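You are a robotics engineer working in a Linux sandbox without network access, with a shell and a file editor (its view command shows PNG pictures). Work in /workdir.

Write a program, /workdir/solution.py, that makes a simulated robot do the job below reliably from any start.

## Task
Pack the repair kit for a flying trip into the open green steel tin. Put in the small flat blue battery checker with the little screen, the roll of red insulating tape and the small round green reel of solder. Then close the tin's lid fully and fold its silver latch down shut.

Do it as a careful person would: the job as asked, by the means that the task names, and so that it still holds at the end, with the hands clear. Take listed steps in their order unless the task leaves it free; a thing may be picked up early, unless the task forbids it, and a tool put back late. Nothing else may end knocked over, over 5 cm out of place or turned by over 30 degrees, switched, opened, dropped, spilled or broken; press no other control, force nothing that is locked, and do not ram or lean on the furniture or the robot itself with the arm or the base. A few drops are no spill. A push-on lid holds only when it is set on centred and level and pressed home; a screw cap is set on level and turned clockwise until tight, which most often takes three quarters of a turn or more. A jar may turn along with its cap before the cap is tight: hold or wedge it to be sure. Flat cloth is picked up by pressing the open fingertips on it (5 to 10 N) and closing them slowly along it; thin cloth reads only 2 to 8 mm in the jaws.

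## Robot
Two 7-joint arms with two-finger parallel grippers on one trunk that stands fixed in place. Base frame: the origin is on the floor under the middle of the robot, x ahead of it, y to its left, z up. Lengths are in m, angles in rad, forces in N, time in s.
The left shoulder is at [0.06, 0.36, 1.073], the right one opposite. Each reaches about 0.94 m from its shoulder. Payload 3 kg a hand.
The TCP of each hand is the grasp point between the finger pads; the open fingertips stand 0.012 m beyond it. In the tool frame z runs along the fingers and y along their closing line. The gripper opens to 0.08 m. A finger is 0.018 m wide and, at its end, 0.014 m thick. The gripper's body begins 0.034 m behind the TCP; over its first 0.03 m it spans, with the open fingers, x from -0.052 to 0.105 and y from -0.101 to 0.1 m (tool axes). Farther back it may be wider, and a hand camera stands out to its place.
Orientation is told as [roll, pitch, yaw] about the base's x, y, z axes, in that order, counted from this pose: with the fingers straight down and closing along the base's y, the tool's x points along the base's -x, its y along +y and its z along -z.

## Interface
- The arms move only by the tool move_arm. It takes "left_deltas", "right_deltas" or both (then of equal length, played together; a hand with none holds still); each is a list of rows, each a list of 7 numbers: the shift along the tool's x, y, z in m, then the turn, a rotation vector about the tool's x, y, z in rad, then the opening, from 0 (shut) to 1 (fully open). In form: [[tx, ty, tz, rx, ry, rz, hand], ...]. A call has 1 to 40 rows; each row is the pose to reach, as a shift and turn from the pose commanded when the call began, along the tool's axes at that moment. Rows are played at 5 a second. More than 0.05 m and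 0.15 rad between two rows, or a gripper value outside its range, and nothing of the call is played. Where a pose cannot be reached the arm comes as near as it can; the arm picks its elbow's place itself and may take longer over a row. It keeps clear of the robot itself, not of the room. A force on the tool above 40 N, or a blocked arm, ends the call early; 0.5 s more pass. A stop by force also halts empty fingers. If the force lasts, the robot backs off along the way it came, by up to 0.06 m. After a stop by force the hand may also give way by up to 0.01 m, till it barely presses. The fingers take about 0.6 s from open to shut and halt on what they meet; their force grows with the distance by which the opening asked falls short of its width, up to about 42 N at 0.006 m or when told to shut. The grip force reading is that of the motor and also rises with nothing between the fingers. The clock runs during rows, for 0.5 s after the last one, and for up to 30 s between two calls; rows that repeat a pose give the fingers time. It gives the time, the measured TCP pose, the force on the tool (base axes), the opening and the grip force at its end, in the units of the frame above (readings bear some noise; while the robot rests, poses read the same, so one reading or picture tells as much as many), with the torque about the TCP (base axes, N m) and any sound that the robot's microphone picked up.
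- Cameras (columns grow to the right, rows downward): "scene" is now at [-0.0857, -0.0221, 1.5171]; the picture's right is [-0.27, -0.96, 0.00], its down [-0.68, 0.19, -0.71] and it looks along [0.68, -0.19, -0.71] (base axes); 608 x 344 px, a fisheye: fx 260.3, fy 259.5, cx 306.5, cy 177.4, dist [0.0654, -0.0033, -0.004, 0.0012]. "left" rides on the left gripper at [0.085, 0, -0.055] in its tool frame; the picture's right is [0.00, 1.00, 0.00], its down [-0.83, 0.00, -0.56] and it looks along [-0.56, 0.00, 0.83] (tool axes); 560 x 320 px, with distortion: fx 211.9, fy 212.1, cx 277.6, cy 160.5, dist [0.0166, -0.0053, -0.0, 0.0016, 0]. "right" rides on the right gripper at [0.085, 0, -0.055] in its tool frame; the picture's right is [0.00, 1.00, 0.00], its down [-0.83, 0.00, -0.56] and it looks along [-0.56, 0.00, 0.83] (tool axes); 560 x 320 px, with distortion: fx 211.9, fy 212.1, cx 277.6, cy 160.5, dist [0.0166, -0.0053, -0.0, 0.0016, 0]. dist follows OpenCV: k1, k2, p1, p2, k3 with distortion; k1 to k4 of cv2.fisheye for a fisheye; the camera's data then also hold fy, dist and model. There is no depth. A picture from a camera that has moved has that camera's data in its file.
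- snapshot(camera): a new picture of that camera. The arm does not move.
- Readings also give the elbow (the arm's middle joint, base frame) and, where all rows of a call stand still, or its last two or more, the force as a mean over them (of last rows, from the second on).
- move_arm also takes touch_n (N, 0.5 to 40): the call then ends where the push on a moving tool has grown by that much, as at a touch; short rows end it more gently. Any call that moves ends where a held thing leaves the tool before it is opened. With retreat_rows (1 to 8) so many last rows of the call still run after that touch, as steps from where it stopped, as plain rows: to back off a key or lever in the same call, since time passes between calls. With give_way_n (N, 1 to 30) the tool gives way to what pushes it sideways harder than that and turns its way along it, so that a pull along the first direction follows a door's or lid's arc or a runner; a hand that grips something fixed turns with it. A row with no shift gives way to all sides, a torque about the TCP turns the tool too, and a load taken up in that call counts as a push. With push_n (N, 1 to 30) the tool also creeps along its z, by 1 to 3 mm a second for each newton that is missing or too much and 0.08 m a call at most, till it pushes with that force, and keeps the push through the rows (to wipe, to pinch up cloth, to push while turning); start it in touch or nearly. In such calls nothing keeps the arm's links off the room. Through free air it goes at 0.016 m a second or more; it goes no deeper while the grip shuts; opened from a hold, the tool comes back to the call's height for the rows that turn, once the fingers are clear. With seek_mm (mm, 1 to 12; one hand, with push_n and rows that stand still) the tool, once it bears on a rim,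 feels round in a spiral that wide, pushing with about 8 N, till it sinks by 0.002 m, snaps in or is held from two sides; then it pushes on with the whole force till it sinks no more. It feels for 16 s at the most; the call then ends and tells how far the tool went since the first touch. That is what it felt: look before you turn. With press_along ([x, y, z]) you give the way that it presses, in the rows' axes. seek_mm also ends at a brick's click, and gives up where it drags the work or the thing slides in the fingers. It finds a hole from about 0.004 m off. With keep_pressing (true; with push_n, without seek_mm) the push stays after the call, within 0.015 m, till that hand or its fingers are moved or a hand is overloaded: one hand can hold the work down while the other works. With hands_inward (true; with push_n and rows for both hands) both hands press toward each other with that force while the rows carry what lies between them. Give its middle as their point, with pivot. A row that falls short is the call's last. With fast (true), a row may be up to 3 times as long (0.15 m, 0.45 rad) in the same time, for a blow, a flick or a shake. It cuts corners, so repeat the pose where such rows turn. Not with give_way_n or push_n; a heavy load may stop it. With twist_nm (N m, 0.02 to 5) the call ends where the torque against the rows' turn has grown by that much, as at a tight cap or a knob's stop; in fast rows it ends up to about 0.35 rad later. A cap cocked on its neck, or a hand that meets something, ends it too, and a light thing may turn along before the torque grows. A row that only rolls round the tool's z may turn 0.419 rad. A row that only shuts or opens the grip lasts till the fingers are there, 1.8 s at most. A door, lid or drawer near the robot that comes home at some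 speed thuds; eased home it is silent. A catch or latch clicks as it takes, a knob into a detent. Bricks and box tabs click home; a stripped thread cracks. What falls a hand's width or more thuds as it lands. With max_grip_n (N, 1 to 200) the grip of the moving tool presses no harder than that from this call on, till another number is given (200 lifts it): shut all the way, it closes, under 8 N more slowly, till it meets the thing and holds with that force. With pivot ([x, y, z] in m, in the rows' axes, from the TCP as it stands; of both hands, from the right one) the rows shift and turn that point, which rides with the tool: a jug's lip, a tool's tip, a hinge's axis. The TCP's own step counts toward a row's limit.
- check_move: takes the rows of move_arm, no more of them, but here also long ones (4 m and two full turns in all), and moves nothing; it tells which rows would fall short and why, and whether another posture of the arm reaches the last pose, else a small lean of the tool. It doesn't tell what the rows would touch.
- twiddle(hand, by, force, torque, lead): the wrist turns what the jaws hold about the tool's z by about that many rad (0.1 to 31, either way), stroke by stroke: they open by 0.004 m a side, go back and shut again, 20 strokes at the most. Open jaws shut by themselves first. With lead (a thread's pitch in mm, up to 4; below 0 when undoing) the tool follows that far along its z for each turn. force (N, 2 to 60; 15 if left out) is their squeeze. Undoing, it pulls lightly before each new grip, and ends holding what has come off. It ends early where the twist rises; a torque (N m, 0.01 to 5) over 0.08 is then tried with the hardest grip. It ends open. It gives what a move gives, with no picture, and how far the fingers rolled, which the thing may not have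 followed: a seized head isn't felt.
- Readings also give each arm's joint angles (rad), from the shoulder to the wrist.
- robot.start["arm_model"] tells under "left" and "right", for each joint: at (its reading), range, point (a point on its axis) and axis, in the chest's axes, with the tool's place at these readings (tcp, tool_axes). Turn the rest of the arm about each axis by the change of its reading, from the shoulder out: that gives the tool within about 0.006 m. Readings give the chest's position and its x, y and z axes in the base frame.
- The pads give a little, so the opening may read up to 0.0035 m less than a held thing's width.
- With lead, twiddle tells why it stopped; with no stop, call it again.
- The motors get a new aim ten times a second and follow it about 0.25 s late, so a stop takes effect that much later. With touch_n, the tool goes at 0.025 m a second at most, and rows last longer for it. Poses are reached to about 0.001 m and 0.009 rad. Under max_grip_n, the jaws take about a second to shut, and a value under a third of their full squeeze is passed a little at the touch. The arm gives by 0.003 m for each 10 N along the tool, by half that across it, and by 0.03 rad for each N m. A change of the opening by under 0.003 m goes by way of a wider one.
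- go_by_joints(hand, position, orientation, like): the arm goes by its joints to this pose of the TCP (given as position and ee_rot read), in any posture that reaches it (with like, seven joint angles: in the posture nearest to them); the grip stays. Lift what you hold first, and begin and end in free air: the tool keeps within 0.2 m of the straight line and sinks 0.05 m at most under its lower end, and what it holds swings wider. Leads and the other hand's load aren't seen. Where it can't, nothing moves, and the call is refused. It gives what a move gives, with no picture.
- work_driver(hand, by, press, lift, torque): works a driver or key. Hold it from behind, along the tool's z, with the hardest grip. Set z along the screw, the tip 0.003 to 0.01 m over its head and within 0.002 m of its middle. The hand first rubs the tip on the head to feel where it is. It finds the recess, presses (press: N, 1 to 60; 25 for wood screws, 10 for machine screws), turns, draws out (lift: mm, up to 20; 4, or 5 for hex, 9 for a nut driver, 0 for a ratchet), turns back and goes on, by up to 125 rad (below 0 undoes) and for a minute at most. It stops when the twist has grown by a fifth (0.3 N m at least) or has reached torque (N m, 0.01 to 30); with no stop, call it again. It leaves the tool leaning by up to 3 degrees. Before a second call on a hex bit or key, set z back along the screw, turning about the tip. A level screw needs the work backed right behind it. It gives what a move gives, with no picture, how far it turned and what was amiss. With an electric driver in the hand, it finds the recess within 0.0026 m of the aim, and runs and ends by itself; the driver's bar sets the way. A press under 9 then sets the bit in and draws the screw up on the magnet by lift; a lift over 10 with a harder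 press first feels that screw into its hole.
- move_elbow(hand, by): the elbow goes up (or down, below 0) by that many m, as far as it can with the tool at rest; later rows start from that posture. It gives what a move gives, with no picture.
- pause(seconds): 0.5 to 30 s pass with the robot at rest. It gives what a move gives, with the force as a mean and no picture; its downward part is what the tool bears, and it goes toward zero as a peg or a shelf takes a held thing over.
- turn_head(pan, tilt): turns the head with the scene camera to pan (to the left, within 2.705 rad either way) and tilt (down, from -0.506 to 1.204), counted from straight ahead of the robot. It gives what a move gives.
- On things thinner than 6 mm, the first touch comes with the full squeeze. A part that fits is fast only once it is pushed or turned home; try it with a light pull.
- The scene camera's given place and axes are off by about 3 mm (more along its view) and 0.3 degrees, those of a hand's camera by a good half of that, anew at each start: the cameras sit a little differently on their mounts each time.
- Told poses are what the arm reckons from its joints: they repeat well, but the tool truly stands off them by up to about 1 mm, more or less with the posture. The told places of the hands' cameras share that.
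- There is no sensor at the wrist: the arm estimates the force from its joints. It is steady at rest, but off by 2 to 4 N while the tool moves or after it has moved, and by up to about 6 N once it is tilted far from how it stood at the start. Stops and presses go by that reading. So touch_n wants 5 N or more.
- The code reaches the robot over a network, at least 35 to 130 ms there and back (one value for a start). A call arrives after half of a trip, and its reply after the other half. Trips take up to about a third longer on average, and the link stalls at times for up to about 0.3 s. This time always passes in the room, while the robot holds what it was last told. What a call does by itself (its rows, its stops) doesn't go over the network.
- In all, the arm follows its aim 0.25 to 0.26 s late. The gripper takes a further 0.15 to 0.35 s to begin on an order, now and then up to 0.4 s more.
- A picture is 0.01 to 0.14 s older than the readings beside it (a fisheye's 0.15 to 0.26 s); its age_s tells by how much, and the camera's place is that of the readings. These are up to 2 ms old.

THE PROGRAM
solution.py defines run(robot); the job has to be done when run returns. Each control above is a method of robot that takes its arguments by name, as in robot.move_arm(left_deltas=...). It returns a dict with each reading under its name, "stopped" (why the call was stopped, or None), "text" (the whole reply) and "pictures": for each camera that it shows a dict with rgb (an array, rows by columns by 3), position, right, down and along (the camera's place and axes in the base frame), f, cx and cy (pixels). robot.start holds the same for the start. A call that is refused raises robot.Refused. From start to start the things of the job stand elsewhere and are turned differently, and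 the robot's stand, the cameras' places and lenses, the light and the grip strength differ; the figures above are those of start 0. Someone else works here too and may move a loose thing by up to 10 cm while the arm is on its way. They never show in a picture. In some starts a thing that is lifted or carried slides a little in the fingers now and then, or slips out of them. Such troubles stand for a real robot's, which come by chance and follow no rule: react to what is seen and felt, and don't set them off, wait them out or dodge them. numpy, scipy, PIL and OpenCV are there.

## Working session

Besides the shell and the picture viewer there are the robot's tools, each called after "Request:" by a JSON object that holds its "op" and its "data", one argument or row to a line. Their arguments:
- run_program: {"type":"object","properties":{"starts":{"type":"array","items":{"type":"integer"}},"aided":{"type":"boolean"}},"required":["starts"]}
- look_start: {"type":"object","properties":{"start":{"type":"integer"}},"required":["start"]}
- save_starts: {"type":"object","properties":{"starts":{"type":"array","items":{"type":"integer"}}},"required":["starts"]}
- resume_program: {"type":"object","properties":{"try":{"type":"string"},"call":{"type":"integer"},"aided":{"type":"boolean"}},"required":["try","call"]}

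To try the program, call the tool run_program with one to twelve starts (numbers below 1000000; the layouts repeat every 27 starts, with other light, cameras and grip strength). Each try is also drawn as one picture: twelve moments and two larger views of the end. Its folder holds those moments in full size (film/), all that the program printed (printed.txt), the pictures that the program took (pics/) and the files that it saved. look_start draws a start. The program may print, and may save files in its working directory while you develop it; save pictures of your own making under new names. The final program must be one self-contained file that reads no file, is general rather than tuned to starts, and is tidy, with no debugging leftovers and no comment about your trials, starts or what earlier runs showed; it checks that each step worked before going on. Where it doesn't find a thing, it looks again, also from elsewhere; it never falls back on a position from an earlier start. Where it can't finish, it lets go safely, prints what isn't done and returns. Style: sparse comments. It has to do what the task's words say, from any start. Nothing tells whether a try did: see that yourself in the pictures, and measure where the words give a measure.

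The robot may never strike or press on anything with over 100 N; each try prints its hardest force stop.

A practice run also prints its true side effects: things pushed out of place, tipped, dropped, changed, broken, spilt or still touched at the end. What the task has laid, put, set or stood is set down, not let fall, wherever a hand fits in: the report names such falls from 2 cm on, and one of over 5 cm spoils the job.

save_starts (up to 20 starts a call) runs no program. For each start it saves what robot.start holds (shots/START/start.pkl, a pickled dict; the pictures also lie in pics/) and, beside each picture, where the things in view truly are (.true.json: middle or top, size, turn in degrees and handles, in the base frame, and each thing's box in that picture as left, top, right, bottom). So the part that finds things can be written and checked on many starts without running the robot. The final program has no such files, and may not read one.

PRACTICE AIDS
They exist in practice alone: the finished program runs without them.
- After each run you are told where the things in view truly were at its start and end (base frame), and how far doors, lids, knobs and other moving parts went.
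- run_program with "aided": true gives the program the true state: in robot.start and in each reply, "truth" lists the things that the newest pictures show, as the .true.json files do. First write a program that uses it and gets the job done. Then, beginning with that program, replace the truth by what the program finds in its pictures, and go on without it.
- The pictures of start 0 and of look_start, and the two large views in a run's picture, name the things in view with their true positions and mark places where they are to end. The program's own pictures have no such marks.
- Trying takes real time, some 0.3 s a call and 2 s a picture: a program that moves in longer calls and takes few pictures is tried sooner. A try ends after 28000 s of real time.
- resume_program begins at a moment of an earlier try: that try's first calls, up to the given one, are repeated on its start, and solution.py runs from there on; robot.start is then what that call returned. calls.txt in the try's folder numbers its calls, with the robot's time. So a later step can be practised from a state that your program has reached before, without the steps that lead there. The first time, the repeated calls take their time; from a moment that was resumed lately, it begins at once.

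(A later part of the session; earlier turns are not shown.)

```bash
cd /workdir && grep -v "park\|view#\|fit_tin" runs/021_start74/dev.log | sed -n '1,125p' | cut -c1-190 | uniq
```

```text
  > survey [] sim=33 real=5
      35.4 go_b left dq=0.02  p=[0.3295, 0.4399, 1.3999] r=[0.0, 0.0, -0.0] F=[1.3, 0.1, -0.4] w=0.08  
      36.2 go_b right dq=0.02  p=[0.3301, -0.4401, 1.4001] r=[0.0, 0.0, 0.0] F=[-0.3, -1.0, 0.8] w=0.08  
    fit_checker n=6 m=0.32 [0.826 0.328 0.9   3.198] err=[ 7.6 -0.1] -1 true=[0.818, 0.328, 0.913]
    fit_tape n=6 m=0.99 [ 0.675 -0.244  0.9    0.   ] err=[-0.2 -1.5] +0 true=[0.675, -0.242, 0.909]
    fit_reel n=6 m=0.94 [ 0.736 -0.342  0.9    0.   ] err=[-1.7 -0.8] +0 true=[0.738, -0.341, 0.911]
  > search ['checker'] sim=38 real=20
    fit_checker n=3 m=0.27 [0.826 0.328 0.9   3.197] err=[7.6 0. ] -1 true=[0.818, 0.328, 0.913]
    upright checker None 
  > view_of [] sim=38 real=31
      48.1 go_b left dq=0.01  p=[0.51, 0.3712, 1.3714] r=[-8.0, 4.0, 18.0] F=[1.0, 1.6, -1.4] w=0.08  
      49.6 go_b left dq=0.01  p=[0.6563, 0.2343, 1.276] r=[-9.0, 15.0, 37.0] F=[1.5, 1.8, 0.0] w=0.08  
      51.1 go_b left dq=0.03  p=[0.7224, 0.0554, 1.1247] r=[-0.0, 25.0, 60.0] F=[2.5, 2.1, -0.1] w=0.08  
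  > lies_in_tin ['checker'] sim=51 real=42
    in tin False pile=[ 0.    -0.014  0.004] true=[ 0.18  -0.28   0.013] [np.float64(0.0)]
    upright checker None 
  > view_of [] sim=51 real=42
      54.2 go_b left dq=0.03  p=[0.653, 0.0792, 1.2592] r=[0.0, 9.0, 67.0] F=[1.0, 2.3, -0.3] w=0.08  
      57.6 go_b left dq=0.09  p=[0.6047, -0.0037, 1.2788] r=[2.0, 1.0, -25.0] F=[1.8, 1.2, -0.9] w=0.08  
      60.3 go_b left dq=0.10  p=[0.5473, -0.0687, 1.2996] r=[1.0, 10.0, -113.0] F=[1.4, 1.2, 0.2] w=0.08  
      61.8 go_b left dq=0.00  p=[0.5426, -0.1219, 1.1541] r=[0.0, 25.0, -120.0] F=[1.0, 0.6, 0.5] w=0.08  
  > lies_in_tin ['checker'] sim=62 real=57
    in tin False pile=[ 0.    -0.014  0.004] true=[ 0.18  -0.28   0.013] [np.float64(0.0)]
    upright checker None 
  > view_of [] sim=62 real=57
      64.6 go_b left dq=0.04  p=[0.5732, -0.0211, 1.3242] r=[1.0, 7.0, -152.0] F=[3.4, 1.4, -1.9] w=0.08  
      66.3 go_b left dq=0.02  p=[0.7808, 0.0921, 1.1546] r=[-0.0, 25.0, -160.0] F=[0.2, 1.4, -0.8] w=0.08  
    fit_checker n=1 m=0.95 [0.815 0.326 0.9   3.208] err=[-2.6 -1.6] -0 true=[0.818, 0.328, 0.913]
  > choose ['checker'] sim=66 real=65
    plan left c=8.8 fall=0.033 drop=0.010 grasp=[  0.  20. 274.] goal=[-0.003  0.002  0.073] [  4. -21. 217.] hops=2 spot=None
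  > take ['checker'] sim=66 real=67
      71.9 go_b left dq=0.03  p=[0.8193, 0.2624, 1.0121] r=[0.0, 20.0, -86.0] F=[3.3, 1.7, -1.0] w=0.08  
    fit_checker n=1 m=1.00 [0.819 0.326 0.9   3.203] err=[ 1.2 -2.2] -0 true=[0.818, 0.328, 0.913]
      75.9 move left rows=13 {'touch_n': 8} p=[0.8222, 0.279, 0.9653] r=[0.0, 20.0, -87.0] F=[3.0, 1.7, 0.0] w=0.08  
    fit_checker n=1 m=0.99 [0.819 0.326 0.9   3.203] err=[ 1.2 -2.2] -0 true=[0.818, 0.328, 0.913]
      79.2 move left rows=11 {'touch_n': 8} p=[0.8218, 0.2915, 0.9318] r=[1.0, 20.0, -87.0] F=[2.3, 0.0, 1.1] w=0.08 stopped in row 10 (left hand): the force on the tool changed 
Trouble: the fingers met something on the way to the checker.
  > recover [] sim=79 real=89
      80.8 move left rows=5  p=[0.8201, 0.2619, 1.0117] r=[-1.0, 20.0, -86.0] F=[2.1, 1.1, 0.0] w=0.08  
  > search ['checker'] sim=81 real=92
      83.0 go_b left dq=0.02  p=[0.755, 0.3408, 1.1747] r=[5.0, 17.0, -63.0] F=[3.2, 2.0, 0.9] w=0.08  
      84.6 go_b left dq=0.02  p=[0.6357, 0.4058, 1.3003] r=[7.0, 11.0, -41.0] F=[1.5, 2.3, 0.6] w=0.08  
      86.0 go_b left dq=0.02  p=[0.4855, 0.442, 1.3762] r=[6.0, 5.0, -20.0] F=[1.9, 1.2, 0.5] w=0.08  
      87.7 go_b left dq=0.02  p=[0.3301, 0.4404, 1.399] r=[0.0, -0.0, 0.0] F=[2.1, 0.9, -0.8] w=0.08  
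    fit_checker n=3 m=0.33 [0.825 0.327 0.9   3.197] err=[ 7.  -0.6] -1 true=[0.818, 0.328, 0.913]
    upright checker None 
  > view_of [] sim=88 real=107
      92.4 go_b left dq=0.02  p=[0.516, 0.4439, 1.3653] r=[7.0, 6.0, -30.0] F=[1.9, 1.5, 0.3] w=0.08  
      93.9 go_b left dq=0.08  p=[0.6912, 0.3856, 1.2616] r=[8.0, 16.0, -63.0] F=[1.9, 0.6, 0.8] w=0.08  
      96.2 go_b left dq=0.03  p=[0.8111, 0.2825, 1.0945] r=[0.0, 25.0, -100.0] F=[0.8, 0.1, 1.2] w=0.08  
    fit_checker n=1 m=0.99 [0.819 0.325 0.9   3.205] err=[ 0.6 -2.9] -0 true=[0.818, 0.328, 0.913]
  > choose ['checker'] sim=96 real=119
    plan left c=9.8 fall=0.031 drop=0.003 grasp=[  0.  30. 106.] goal=[-0.003  0.002  0.073] [  4. -21. 217.] hops=2 spot=None
  > drag ['checker'] sim=96 real=121
      102.4 move left rows=5  p=[0.8111, 0.2812, 1.0944] r=[0.0, 25.0, -100.0] F=[2.0, 0.2, 0.1] w=0.0  
      105.0 go_b left dq=0.01  p=[0.8181, 0.3311, 1.0121] r=[-0.0, 0.0, -15.0] F=[1.7, 1.6, -0.8] w=0.0  
    fit_checker n=1 m=0.85 [0.821 0.328 0.9   3.203] err=[3.3 0.5] -0 true=[0.818, 0.328, 0.913]
      109.4 move left rows=16 {'touch_n': 8} p=[0.821, 0.3346, 0.9446] r=[-0.0, 0.0, -15.0] F=[3.1, 0.9, 0.9] w=0.0  
      112.2 move left rows=15 {'touch_n': 6} p=[0.8209, 0.3344, 0.9342] r=[0.0, 0.0, -15.0] F=[2.8, 0.9, 0.4] w=0.0 stopped in row 11 (left hand): the force on the tool changed 
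      115.1 move left rows=11 {'push_n': 7} p=[0.7838, 0.3022, 0.9341] r=[0.0, -0.0, -15.0] F=[2.6, 0.1, 7.3] w=0.0  
      116.6 move left rows=5  p=[0.7817, 0.3029, 1.0065] r=[0.0, 0.0, -15.0] F=[2.7, 0.6, -0.3] w=0.0  
  > choose ['checker'] sim=117 real=148
    plan left c=7.8 fall=0.031 drop=0.003 grasp=[ 0. 30. 94.] goal=[-0.003  0.002  0.073] [  4. -21. 217.] hops=2 spot=None
  > take ['checker'] sim=117 real=150
      120.9 move left rows=3  p=[0.7818, 0.3029, 1.0064] r=[0.0, 0.0, -15.0] F=[2.4, 1.2, -0.5] w=0.08  
      123.6 go_b left dq=0.03  p=[0.778, 0.3767, 1.0052] r=[0.0, 30.0, 94.0] F=[3.1, 1.3, -0.7] w=0.08  
    fit_checker n=1 m=1.00 [0.778 0.297 0.9   3.206] err=[-2.4  1.5] -0 true=[0.78, 0.296, 0.913]
      127.3 move left rows=12 {'touch_n': 8} p=[0.7745, 0.3518, 0.9617] r=[0.0, 30.0, 93.0] F=[0.2, 1.3, -1.0] w=0.08  
    fit_checker n=1 m=0.97 [0.778 0.297 0.9   3.205] err=[-2.2  1.4] -0 true=[0.78, 0.296, 0.913]
      131.1 move left rows=13 {'touch_n': 8} p=[0.7756, 0.3269, 0.9177] r=[0.0, 30.0, 93.0] F=[1.6, 0.2, 0.9] w=0.08  
      133.1 move left rows=5  p=[0.7757, 0.3271, 0.9178] r=[-0.0, 30.0, 93.0] F=[1.5, 1.5, 0.6] w=0.0617  
      135.1 move left rows=6  p=[0.778, 0.3762, 1.0049] r=[-0.0, 30.0, 93.0] F=[0.3, 1.9, 0.3] w=0.0 stopped in row 6 (left hand): the held thing left the tool;  
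Trouble: the left hand was stopped (stopped in row 6 (left hand): the held thing left the tool; the commanded pose is now the measured one).
  > recover [] sim=135 real=175
      136.9 move left rows=3  p=[0.778, 0.3761, 1.0049] r=[-0.0, 30.0, 93.0] F=[0.1, 1.8, -0.2] w=0.0797  
  > search ['checker'] sim=137 real=176
      139.2 go_b left dq=0.00  p=[0.6749, 0.4068, 1.1935] r=[-13.0, 17.0, 54.0] F=[-1.0, 1.2, -0.7] w=0.0797  
      140.6 go_b left dq=0.04  p=[0.517, 0.4308, 1.3277] r=[-10.0, 4.0, 25.0] F=[0.4, 1.6, -0.9] w=0.0797  
      142.1 go_b left dq=0.02  p=[0.3302, 0.4397, 1.3994] r=[0.0, -0.0, -0.0] F=[1.8, 0.9, -0.2] w=0.0797  
    fit_checker n=3 m=0.95 [0.783 0.305 0.9   3.227] err=[5.  0.7] +1 true=[0.778, 0.304, 0.913]
  > choose ['checker'] sim=142 real=187
    plan left c=9.4 fall=0.031 drop=0.003 grasp=[ 0. 30. 95.] goal=[-0.003  0.002  0.073] [  4. -21. 217.] hops=2 spot=None
  > take ['checker'] sim=142 real=189
      149.2 go_b left dq=0.04  p=[0.5196, 0.4283, 1.3235] r=[-6.0, 3.0, 26.0] F=[-0.4, 0.4, 0.7] w=0.0797  
      150.9 go_b left dq=0.01  p=[0.675, 0.4084, 1.1848] r=[-10.0, 15.0, 56.0] F=[0.5, 1.3, -0.8] w=0.0797  
      152.4 go_b left dq=0.02  p=[0.7759, 0.3837, 1.0052] r=[0.0, 30.0, 95.0] F=[2.2, 1.1, 0.7] w=0.0797  
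    fit_checker n=1 m=1.00 [0.775 0.306 0.9   3.208] err=[-2.6  2. ] -0 true=[0.778, 0.304, 0.913]
      156.3 move left rows=13 {'touch_n': 8} p=[0.7714, 0.3607, 0.9615] r=[0.0, 30.0, 94.0] F=[0.3, 1.5, -0.4] w=0.0797  
    fit_checker n=1 m=0.99 [0.775 0.306 0.9   3.207] err=[-2.9  1.7] -0 true=[0.778, 0.304, 0.913]
      160.3 move left rows=13 {'touch_n': 8} p=[0.7729, 0.3357, 0.9184] r=[0.0, 30.0, 94.0] F=[0.4, 1.3, 1.4] w=0.0797  
      162.3 move left rows=5  p=[0.7729, 0.3357, 0.9184] r=[0.0, 30.0, 94.0] F=[0.6, 1.6, 1.0] w=0.0617  
      164.8 move left rows=6  p=[0.7764, 0.384, 1.0041] r=[0.0, 30.0, 95.0] F=[0.0, 0.4, -0.4] w=0.0617  
      168.6 go_b left dq=0.06  p=[0.7531, 0.1605, 1.1174] r=[-8.0, -8.0, -67.0] F=[1.2, 1.4, -0.2] w=0.0617  
      171.0 go_b left dq=0.05  p=[0.7015, 0.0134, 1.1306] r=[4.0, -21.0, -143.0] F=[2.6, 0.4, 1.5] w=0.0 stopped (left hand): the held thing left the tool; the comma 
Trouble: the left arm was stopped (stopped (left hand): the held thing left the tool; the commanded pose is now the measured one).
  > recover [] sim=171 real=234
      173.0 move left rows=3  p=[0.7018, 0.0135, 1.131] r=[4.0, -21.0, -143.0] F=[3.2, 0.6, 0.4] w=0.0797  
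  > search ['checker'] sim=173 real=238
      174.8 go_b left dq=0.00  p=[0.6481, 0.1544, 1.2564] r=[-6.0, -0.0, -102.0] F=[2.5, 3.4, 0.2] w=0.0797  
      176.6 go_b left dq=0.09  p=[0.5255, 0.3224, 1.358] r=[1.0, 8.0, -51.0] F=[3.0, 1.1, 2.0] w=0.0797  
      178.3 go_b left dq=0.01  p=[0.3299, 0.4394, 1.3998] r=[-0.0, 0.0, 0.0] F=[1.5, 0.0, 0.6] w=0.0797  
    fit_checker n=3 m=0.57 [0.836 0.043 0.9   0.292] err=[ 3.6 -2.1] -0 true=[0.832, 0.045, 0.913]
  > choose ['checker'] sim=178 real=249
Stuck: no way was found to take the checker into the tin.
  > recover [] sim=178 real=253
  > choose ['tape'] sim=178 real=253
Stuck: neither hand gets the tape deep enough into the tin.
  > recover [] sim=178 real=254
  > choose ['reel'] sim=178 real=254
  > drag ['reel'] sim=178 real=258
      191.7 move right rows=5  p=[0.33, -0.4401, 1.4] r=[0.0, 0.0, 0.0] F=[-0.8, -0.6, 1.9] w=0.0  
      193.2 go_b right dq=0.00  p=[0.5035, -0.4405, 1.3199] r=[-0.0, 0.0, -5.0] F=[-0.8, -1.1, 0.2] w=0.0  
      194.6 go_b right dq=0.05  p=[0.6461, -0.4047, 1.1877] r=[-0.0, 0.0, -10.0] F=[-0.7, -0.7, 0.3] w=0.0  
```

View /workdir/runs/021_start74/film.png

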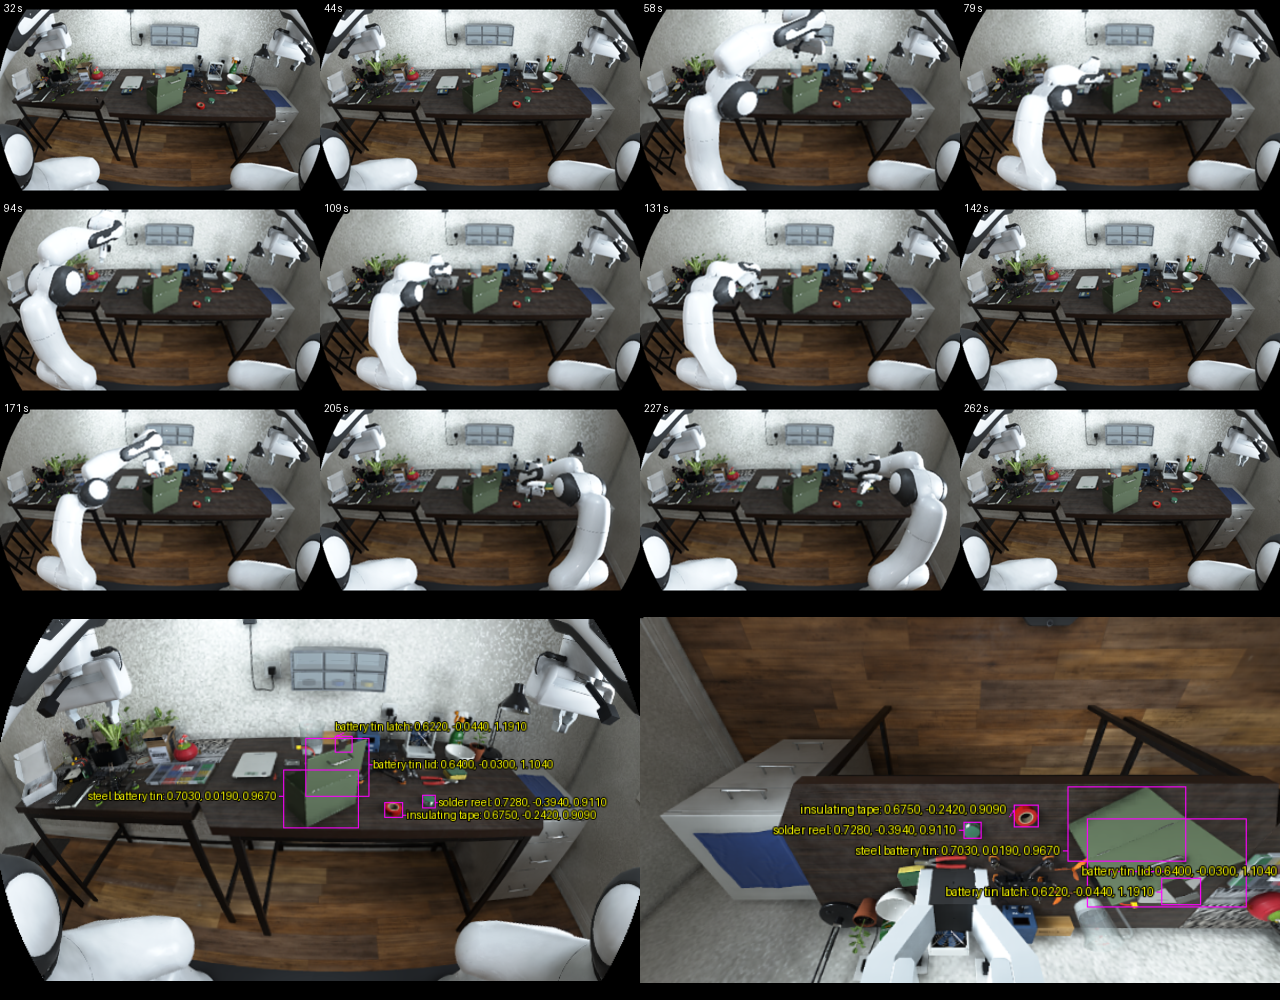

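```bash
cd /workdir && wc -l src/*.py && cat src/a_head.py src/b_arm.py
```

```text
  102 src/a_head.py
  203 src/b_arm.py
  477 src/c_plan.py
  451 src/d_see.py
   92 src/e_body.py
  502 src/f_job.py
 1827 total
"""Pack the battery checker, the tape and the solder into the tin, close its lid and fold the latch."""
import itertools

import cv2
import numpy as np
from scipy import ndimage
from scipy.sparse.csgraph import dijkstra
from scipy.spatial.transform import Rotation

HANDS = ("left", "right")
CAMERAS = ("scene",) + HANDS
EX, EY, EZ = np.eye(3)
DOWN = np.diag([-1.0, 1.0, -1.0])
rad = np.radians

# Tin frame: origin under its middle, x along the hinge, +y towards the hinge, z up.
TIN_X, TIN_Y, TIN_H, WALL, TIN_FLOOR = 0.110, 0.065, 0.135, 0.002, 0.004
HINGE = np.array([0.0, 0.066, 0.137])
LID_OPEN, LATCH_OPEN = rad(98), rad(100)
LATCH_HINGE, LATCH_WIDTH = 0.132, 0.032
BENCH_HEIGHT = 0.9

# Width across the jaws, length, height.
SIZES = {"checker": (0.062, 0.088, 0.027), "tape": (0.062, 0.062, 0.019), "reel": (0.048, 0.048, 0.022)}


class Trouble(Exception):
    """A step did not go as planned."""


class Stuck(Trouble):
    """There is no way to do a step as things stand."""


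def unit(v):
    v = np.asarray(v, float)
    return v / np.linalg.norm(v, axis=-1, keepdims=True)


def wrap(a):
    return (a + np.pi) % (2 * np.pi) - np.pi


def ramp(v, low, high):
    return np.clip((v - low) / (high - low), 0, 1)


def turn(axis, angle):
    """Rotation matrices about the x, y or z axis (0, 1, 2)."""
    angle = np.asarray(angle, float)
    i, j = (axis + 1) % 3, (axis + 2) % 3
    R = np.zeros(angle.shape + (3, 3))
    R[..., axis, axis] = 1
    R[..., i, i] = R[..., j, j] = np.cos(angle)
    R[..., j, i] = np.sin(angle)
    R[..., i, j] = -R[..., j, i]
    return R


def apply(R, v):
    return (R @ np.asarray(v, float)[..., None])[..., 0]


def transposed(R):
    return np.swapaxes(R, -1, -2)


def rotvec(R):
    return Rotation.from_matrix(R.reshape(-1, 3, 3)).as_rotvec().reshape(R.shape[:-1])


def axes_of(pose):
    """Tool axes of poses given as x, y, z, roll, pitch, yaw; pitch lifts the hand's camera."""
    pose = np.asarray(pose, float)
    return turn(2, pose[..., 5]) @ turn(1, pose[..., 4]) @ turn(0, pose[..., 3]) @ DOWN


def pose_of(p, R):
    return np.concatenate([p, Rotation.from_matrix(R @ DOWN).as_euler("xyz")], -1)


def shifted(pose, by):
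    out = np.array(pose, float)
    out[..., :3] += by
    return out


def backed(pose, by):
    return shifted(pose, -by * axes_of(pose)[..., 2])


def between(keys, counts):
    """Straight runs through key poses (second last axis), with so many steps for each run."""
    runs = [keys[..., :1, :]]
    for i, n in enumerate(counts):
        a, b = keys[..., i:i + 1, :], keys[..., i + 1:i + 2, :]
        runs.append(a + (b - a) * np.arange(1, n + 1)[:, None] / n)
    return np.concatenate(runs, -2)


def grid(*axes):
    return np.stack(np.meshgrid(*axes, indexing="ij"), -1).reshape(-1, len(axes)).astype(float)


# ---------------------------------------------------------------- arm model

def hand_spheres():
    body = [(x, y, z, 0.014) for x, y, z in grid((-0.017, 0.017), np.linspace(-0.087, 0.087, 9), (-0.048, -0.095))]
    body += [(0, y, -0.068, 0.03) for y in np.linspace(-0.07, 0.07, 5)]
    body += [(0, y, -0.125, 0.028) for y in (-0.07, 0.07)]
    block = [(-0.039, y, z, 0.014) for y, z in grid((-0.008, 0.008), (-0.058, -0.073))]
    stalk = [(x, 0, -0.1055 + 0.4 * x, 0.0052) for x in np.arange(0.032, 0.08, 0.004)]
    camera = [(0.094, 0, -0.067, 0.022)]
    wrist = [(x, y, -0.123, 0.015) for x, y in ((0.03, 0), (-0.03, 0), (0.02, 0.022), (0.02, -0.022),
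                                                 (-0.02, 0.022), (-0.02, -0.022))]
    wrist += [(0, 0, z, 0.045) for z in (-0.15, -0.18, -0.21, -0.245)]
    return np.array(body + block + stalk + camera + wrist)


HAND_SPHERES = hand_spheres()
FINGER_SPHERES = np.array([(0, 0.007, 0.003, 0.009), (0, 0.011, -0.010, 0.010), (0, 0.015, -0.025, 0.012)])
# Along the forearm from the wrist's middle, towards the robot's middle, radius.
FOREARM_SPHERES = np.array([(0, 0, 0.05), (0, 0.045, 0.052), (0, 0.085, 0.052), (-0.06, 0.088, 0.036),
                            (-0.10, 0.08, 0.034), (-0.14, 0.068, 0.036), (-0.18, 0.04, 0.046),
                            (-0.22, 0.01, 0.056), (-0.27, 0, 0.057), (-0.32, 0, 0.058)])


def tool_spheres(p, R, width):
    """Centres and radii of spheres that cover the gripper at these poses."""
    fingers = FINGER_SPHERES + [0, width / 2, 0, 0]
    local = np.vstack([fingers, fingers * [1, -1, 1, 1], HAND_SPHERES])
    return p[..., None, :] + local[:, :3] @ transposed(R), local[:, 3]


class Arm:
    """Kinematics of one arm; every method takes whole batches of postures."""
    UPPER, FORE, HAND = np.array([0.0825, 0, 0.316]), np.array([-0.0825, 0, 0.384]), np.array([-0.088, 0, 0.207])

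    def __init__(self, side, start):
        model = start["arm_model"][side]
        self.side = side
        self.shoulder = np.array(start["chest position"]) + model["point"][0]
        self.inward = -np.sign(self.shoulder[1])
        self.sign = np.where(np.arange(7) % 2 == 0, np.sign(model["axis"][0][2]), 1.0)
        self.low, self.high = np.array(model["range"]).T

    def frames(self, q):
        q = q * self.sign
        F = [turn(2, q[..., 0])]
        for i in range(1, 7):
            F.append(F[-1] @ turn(2 - i % 2, q[..., i]))
        elbow = self.shoulder + F[2] @ self.UPPER
        wrist = elbow + F[3] @ self.FORE
        return F, elbow, wrist, wrist + F[5] @ self.HAND

    def pose(self, q):
        F, _, _, p = self.frames(q)
        return p, F[6]

    def slack(self, q):
        """Distance to the nearest joint limit or to the stretched arm."""
        limits = np.minimum(q - self.low, self.high - q).min(-1)
        return np.minimum(limits, q[..., 3] - 0.55)

    def swivel(self, q):
        """Angle of the elbow from its highest place."""
        F, _, wrist, _ = self.frames(q)
        level = unit(np.cross(EZ, wrist - self.shoulder))
        return np.arccos(np.clip((F[3][..., 1] * level).sum(-1), -1, 1))

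    def postures(self, poses, step=0.08):
        """Joint angles that reach the poses, and the index of the pose for each."""
        p, R = poses[:, :3], axes_of(poses)
        rolls = np.arange(self.low[6] + 0.1, self.high[6] - 0.09, step) * self.sign[6]
        index, q7 = np.repeat(np.arange(len(p)), len(rolls)), np.tile(rolls, len(p))
        R6 = R[index] @ turn(2, -q7)
        reach = apply(transposed(R6), p[index] - R6 @ self.HAND - self.shoulder)
        a, b = np.linalg.norm(self.UPPER), np.linalg.norm(self.FORE)
        bend = ((reach ** 2).sum(-1) - a * a - b * b) / (2 * a * b)
        q4 = np.arccos(np.clip(bend, -1, 1)) + np.arccos(self.UPPER @ self.FORE / (a * b))
        seen = turn(1, -q4) @ self.UPPER + self.FORE
        side = -reach[:, 1] / seen[:, 0]
        ok = (np.abs(bend) < 1) & (np.abs(side) < 1)
        index, q7, q4, R6, reach, seen, side = (v[ok] for v in (index, q7, q4, R6, reach, seen, side))
        found = []
        for q5, flip in itertools.product((np.arcsin(side), wrap(np.pi - np.arcsin(side))), (1, -1)):
            q6 = wrap(np.arctan2(seen[:, 0] * np.cos(q5), seen[:, 2]) - np.arctan2(reach[:, 0], reach[:, 2]))
            R3 = R6 @ turn(1, -q6) @ turn(2, -q5) @ turn(1, -q4)
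            q1 = np.arctan2(flip * R3[:, 1, 2], flip * R3[:, 0, 2])
            q2 = flip * np.arccos(np.clip(R3[:, 2, 2], -1, 1))
            q3 = np.arctan2(flip * R3[:, 2, 1], -flip * R3[:, 2, 0])
            found.append(np.stack([q1, q2, q3, q4, q5, q6, q7], -1) * self.sign)
        q, index = np.concatenate(found), np.tile(index, 4)
        ok = (self.slack(q) > 0.1) & (np.abs(q[:, 0]) < 2.0) & (self.swivel(q) < rad(100))
        return q[ok], index[ok]

    def follow(self, q, poses, margin=0.06):
        """The postures that the robot's least-motion control takes along poses, and whether it gets through."""
        q, P, R = np.array(q, float), poses[..., :3], axes_of(poses)
        path, ok = [], np.ones(len(q), bool)
        for t in range(P.shape[1]):
            before = q
            for _ in range(3):
                F, elbow, wrist, p = self.frames(q)
                axes = np.stack([F[i][..., 2 - i % 2] for i in range(7)], 1) * self.sign[:, None]
                points = np.stack([np.broadcast_to(self.shoulder, p.shape)] * 3 + [elbow, wrist, wrist, p], 1)
                J = np.concatenate([np.cross(axes, p[:, None] - points), axes], -1)
                D = R[:, t] @ transposed(F[6])
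                miss = np.concatenate([P[:, t] - p, (D - transposed(D))[:, (2, 0, 1), (1, 2, 0)] / 2], -1)
                step = apply(J, np.linalg.solve(transposed(J) @ J + 1e-5 * np.eye(6), miss[..., None])[..., 0])
                q = q + np.clip(step, -0.5, 0.5)
            ok &= (np.abs(miss).max(-1) < 0.003) & (np.abs(q - before).max(-1) < 0.8)
            ok &= (self.slack(q) > margin) & (q[:, 3] > 0.53 + 3 * margin)
            path.append(q)
        return np.stack(path, 1), ok

    def link_spheres(self, q):
        F, elbow, wrist, _ = self.frames(q)
        along, across = F[4][..., None, :, 2], F[4][..., None, :, 1] * self.inward
        fore = wrist[..., None, :] + FOREARM_SPHERES[:, :1] * along + FOREARM_SPHERES[:, 1:2] * across
        hinge = F[3][..., 1]
        rest = np.stack([wrist - 0.044 * F[5][..., 0], elbow - 0.06 * hinge, elbow + 0.06 * hinge,
                         self.shoulder + 0.2 * F[2][..., 2], self.shoulder + 0.1 * F[2][..., 2]], -2)
        return np.concatenate([fore, rest], -2), np.r_[FOREARM_SPHERES[:, 2], 0.05, 0.065, 0.065, 0.06, 0.06]

    def spheres(self, q, width):
        parts = tool_spheres(*self.pose(q), width), self.link_spheres(q)
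        return np.concatenate([c for c, _ in parts], -2), np.concatenate([r for _, r in parts])


# ---------------------------------------------------------------- the tin

def box_distance(P, middle, half):
    d = np.abs(P - np.float32(middle)) - np.float32(half)
    outside = np.maximum(d, 0)
    return np.sqrt((outside * outside).sum(-1)) + np.minimum(d.max(-1), 0)


class Tin:
    """Place of the tin, with the angles of its lid and latch."""

    def __init__(self, x, y, z, yaw, lid=LID_OPEN, latch=LATCH_OPEN):
        self.origin, self.yaw, self.lid, self.latch = np.array([x, y, z]), yaw, lid, latch
        self.axes = turn(2, yaw)

    def place(self):
        return np.r_[self.origin, self.yaw, self.lid]

    def hinged(self, lid, latch):
        return Tin(*self.origin, self.yaw, lid, latch)

    def world(self, P):
        return self.origin + np.asarray(P, float) @ self.axes.T

    def local(self, P):
        return (P - self.origin) @ self.axes

    def lid_frame(self):
        """Origin and axes in the tin's frame: -y runs from the hinge to the free edge, z out of the top."""
        return HINGE, turn(0, -self.lid)

    def latch_frame(self):
        """Origin and axes in the tin's frame: -y runs to the latch's tip, z out of its face."""
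        origin, axes = self.lid_frame()
        return origin + axes @ [0, -LATCH_HINGE, 0.001], turn(0, np.pi / 2 - self.lid - self.latch)

    def on_lid(self, P):
        origin, axes = self.lid_frame()
        return self.world(origin + np.asarray(P, float) @ axes.T)

    def on_latch(self, P):
        origin, axes = self.latch_frame()
        return self.world(origin + np.asarray(P, float) @ axes.T)

    def hides(self, eye, P):
        """Whether a wall or the lid stands between the eye and the points."""
        eye, P = self.local(eye), self.local(P)
        origin, axes = self.lid_frame()
        box, lid = ((0, 0, TIN_H / 2), (TIN_X, TIN_Y, TIN_H / 2)), ((0, -0.066, 0), (TIN_X, 0.07, 1))
        plates = [(eye, P, k, side * box[1][k], *box) for k in (0, 1) for side in (-1, 1)]
        plates.append(((eye - origin) @ axes, (P - origin) @ axes, 2, 0, *lid))
        hidden = False
        for a, b, k, level, middle, half in plates:
            t = ((level - a[..., k]) / (b[..., k] - a[..., k] + 1e-12))[..., None]
            within = np.abs(a + t * (b - a) - middle) < np.add(half, 0.003)
            hidden = hidden | (within & (t > 0) & (t < 1)).all(-1)
        return hidden

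    def beside(self, P):
        return (np.abs(self.local(P)[..., :2]) > (TIN_X, TIN_Y)).any(-1)

    def distance(self, P, with_latch=True):
        """Signed distance of points from the walls, the lid, its handle and the latch."""
        P = self.local(P).astype(np.float32)
        outline = box_distance(P[..., :2], 0, (TIN_X - WALL / 2, TIN_Y - WALL / 2))
        d = np.hypot(outline, np.maximum(P[..., 2] - TIN_H + WALL / 2, 0)) - WALL / 2
        origin, axes = self.lid_frame()
        L = (P - np.float32(origin)) @ np.float32(axes)
        d = np.minimum(d, box_distance(L, (0, -0.066, 0.001), (0.111, 0.067, 0.002)))
        d = np.minimum(d, box_distance(L, (0, -0.1, 0.016), (0.048, 0.004, 0.015)))
        if with_latch:
            origin, axes = self.latch_frame()
            L = (P - np.float32(origin)) @ np.float32(axes)
            d = np.minimum(d, box_distance(L, (0, -0.027, 0.007), (0.016, 0.028, 0.007)))
        return d
```

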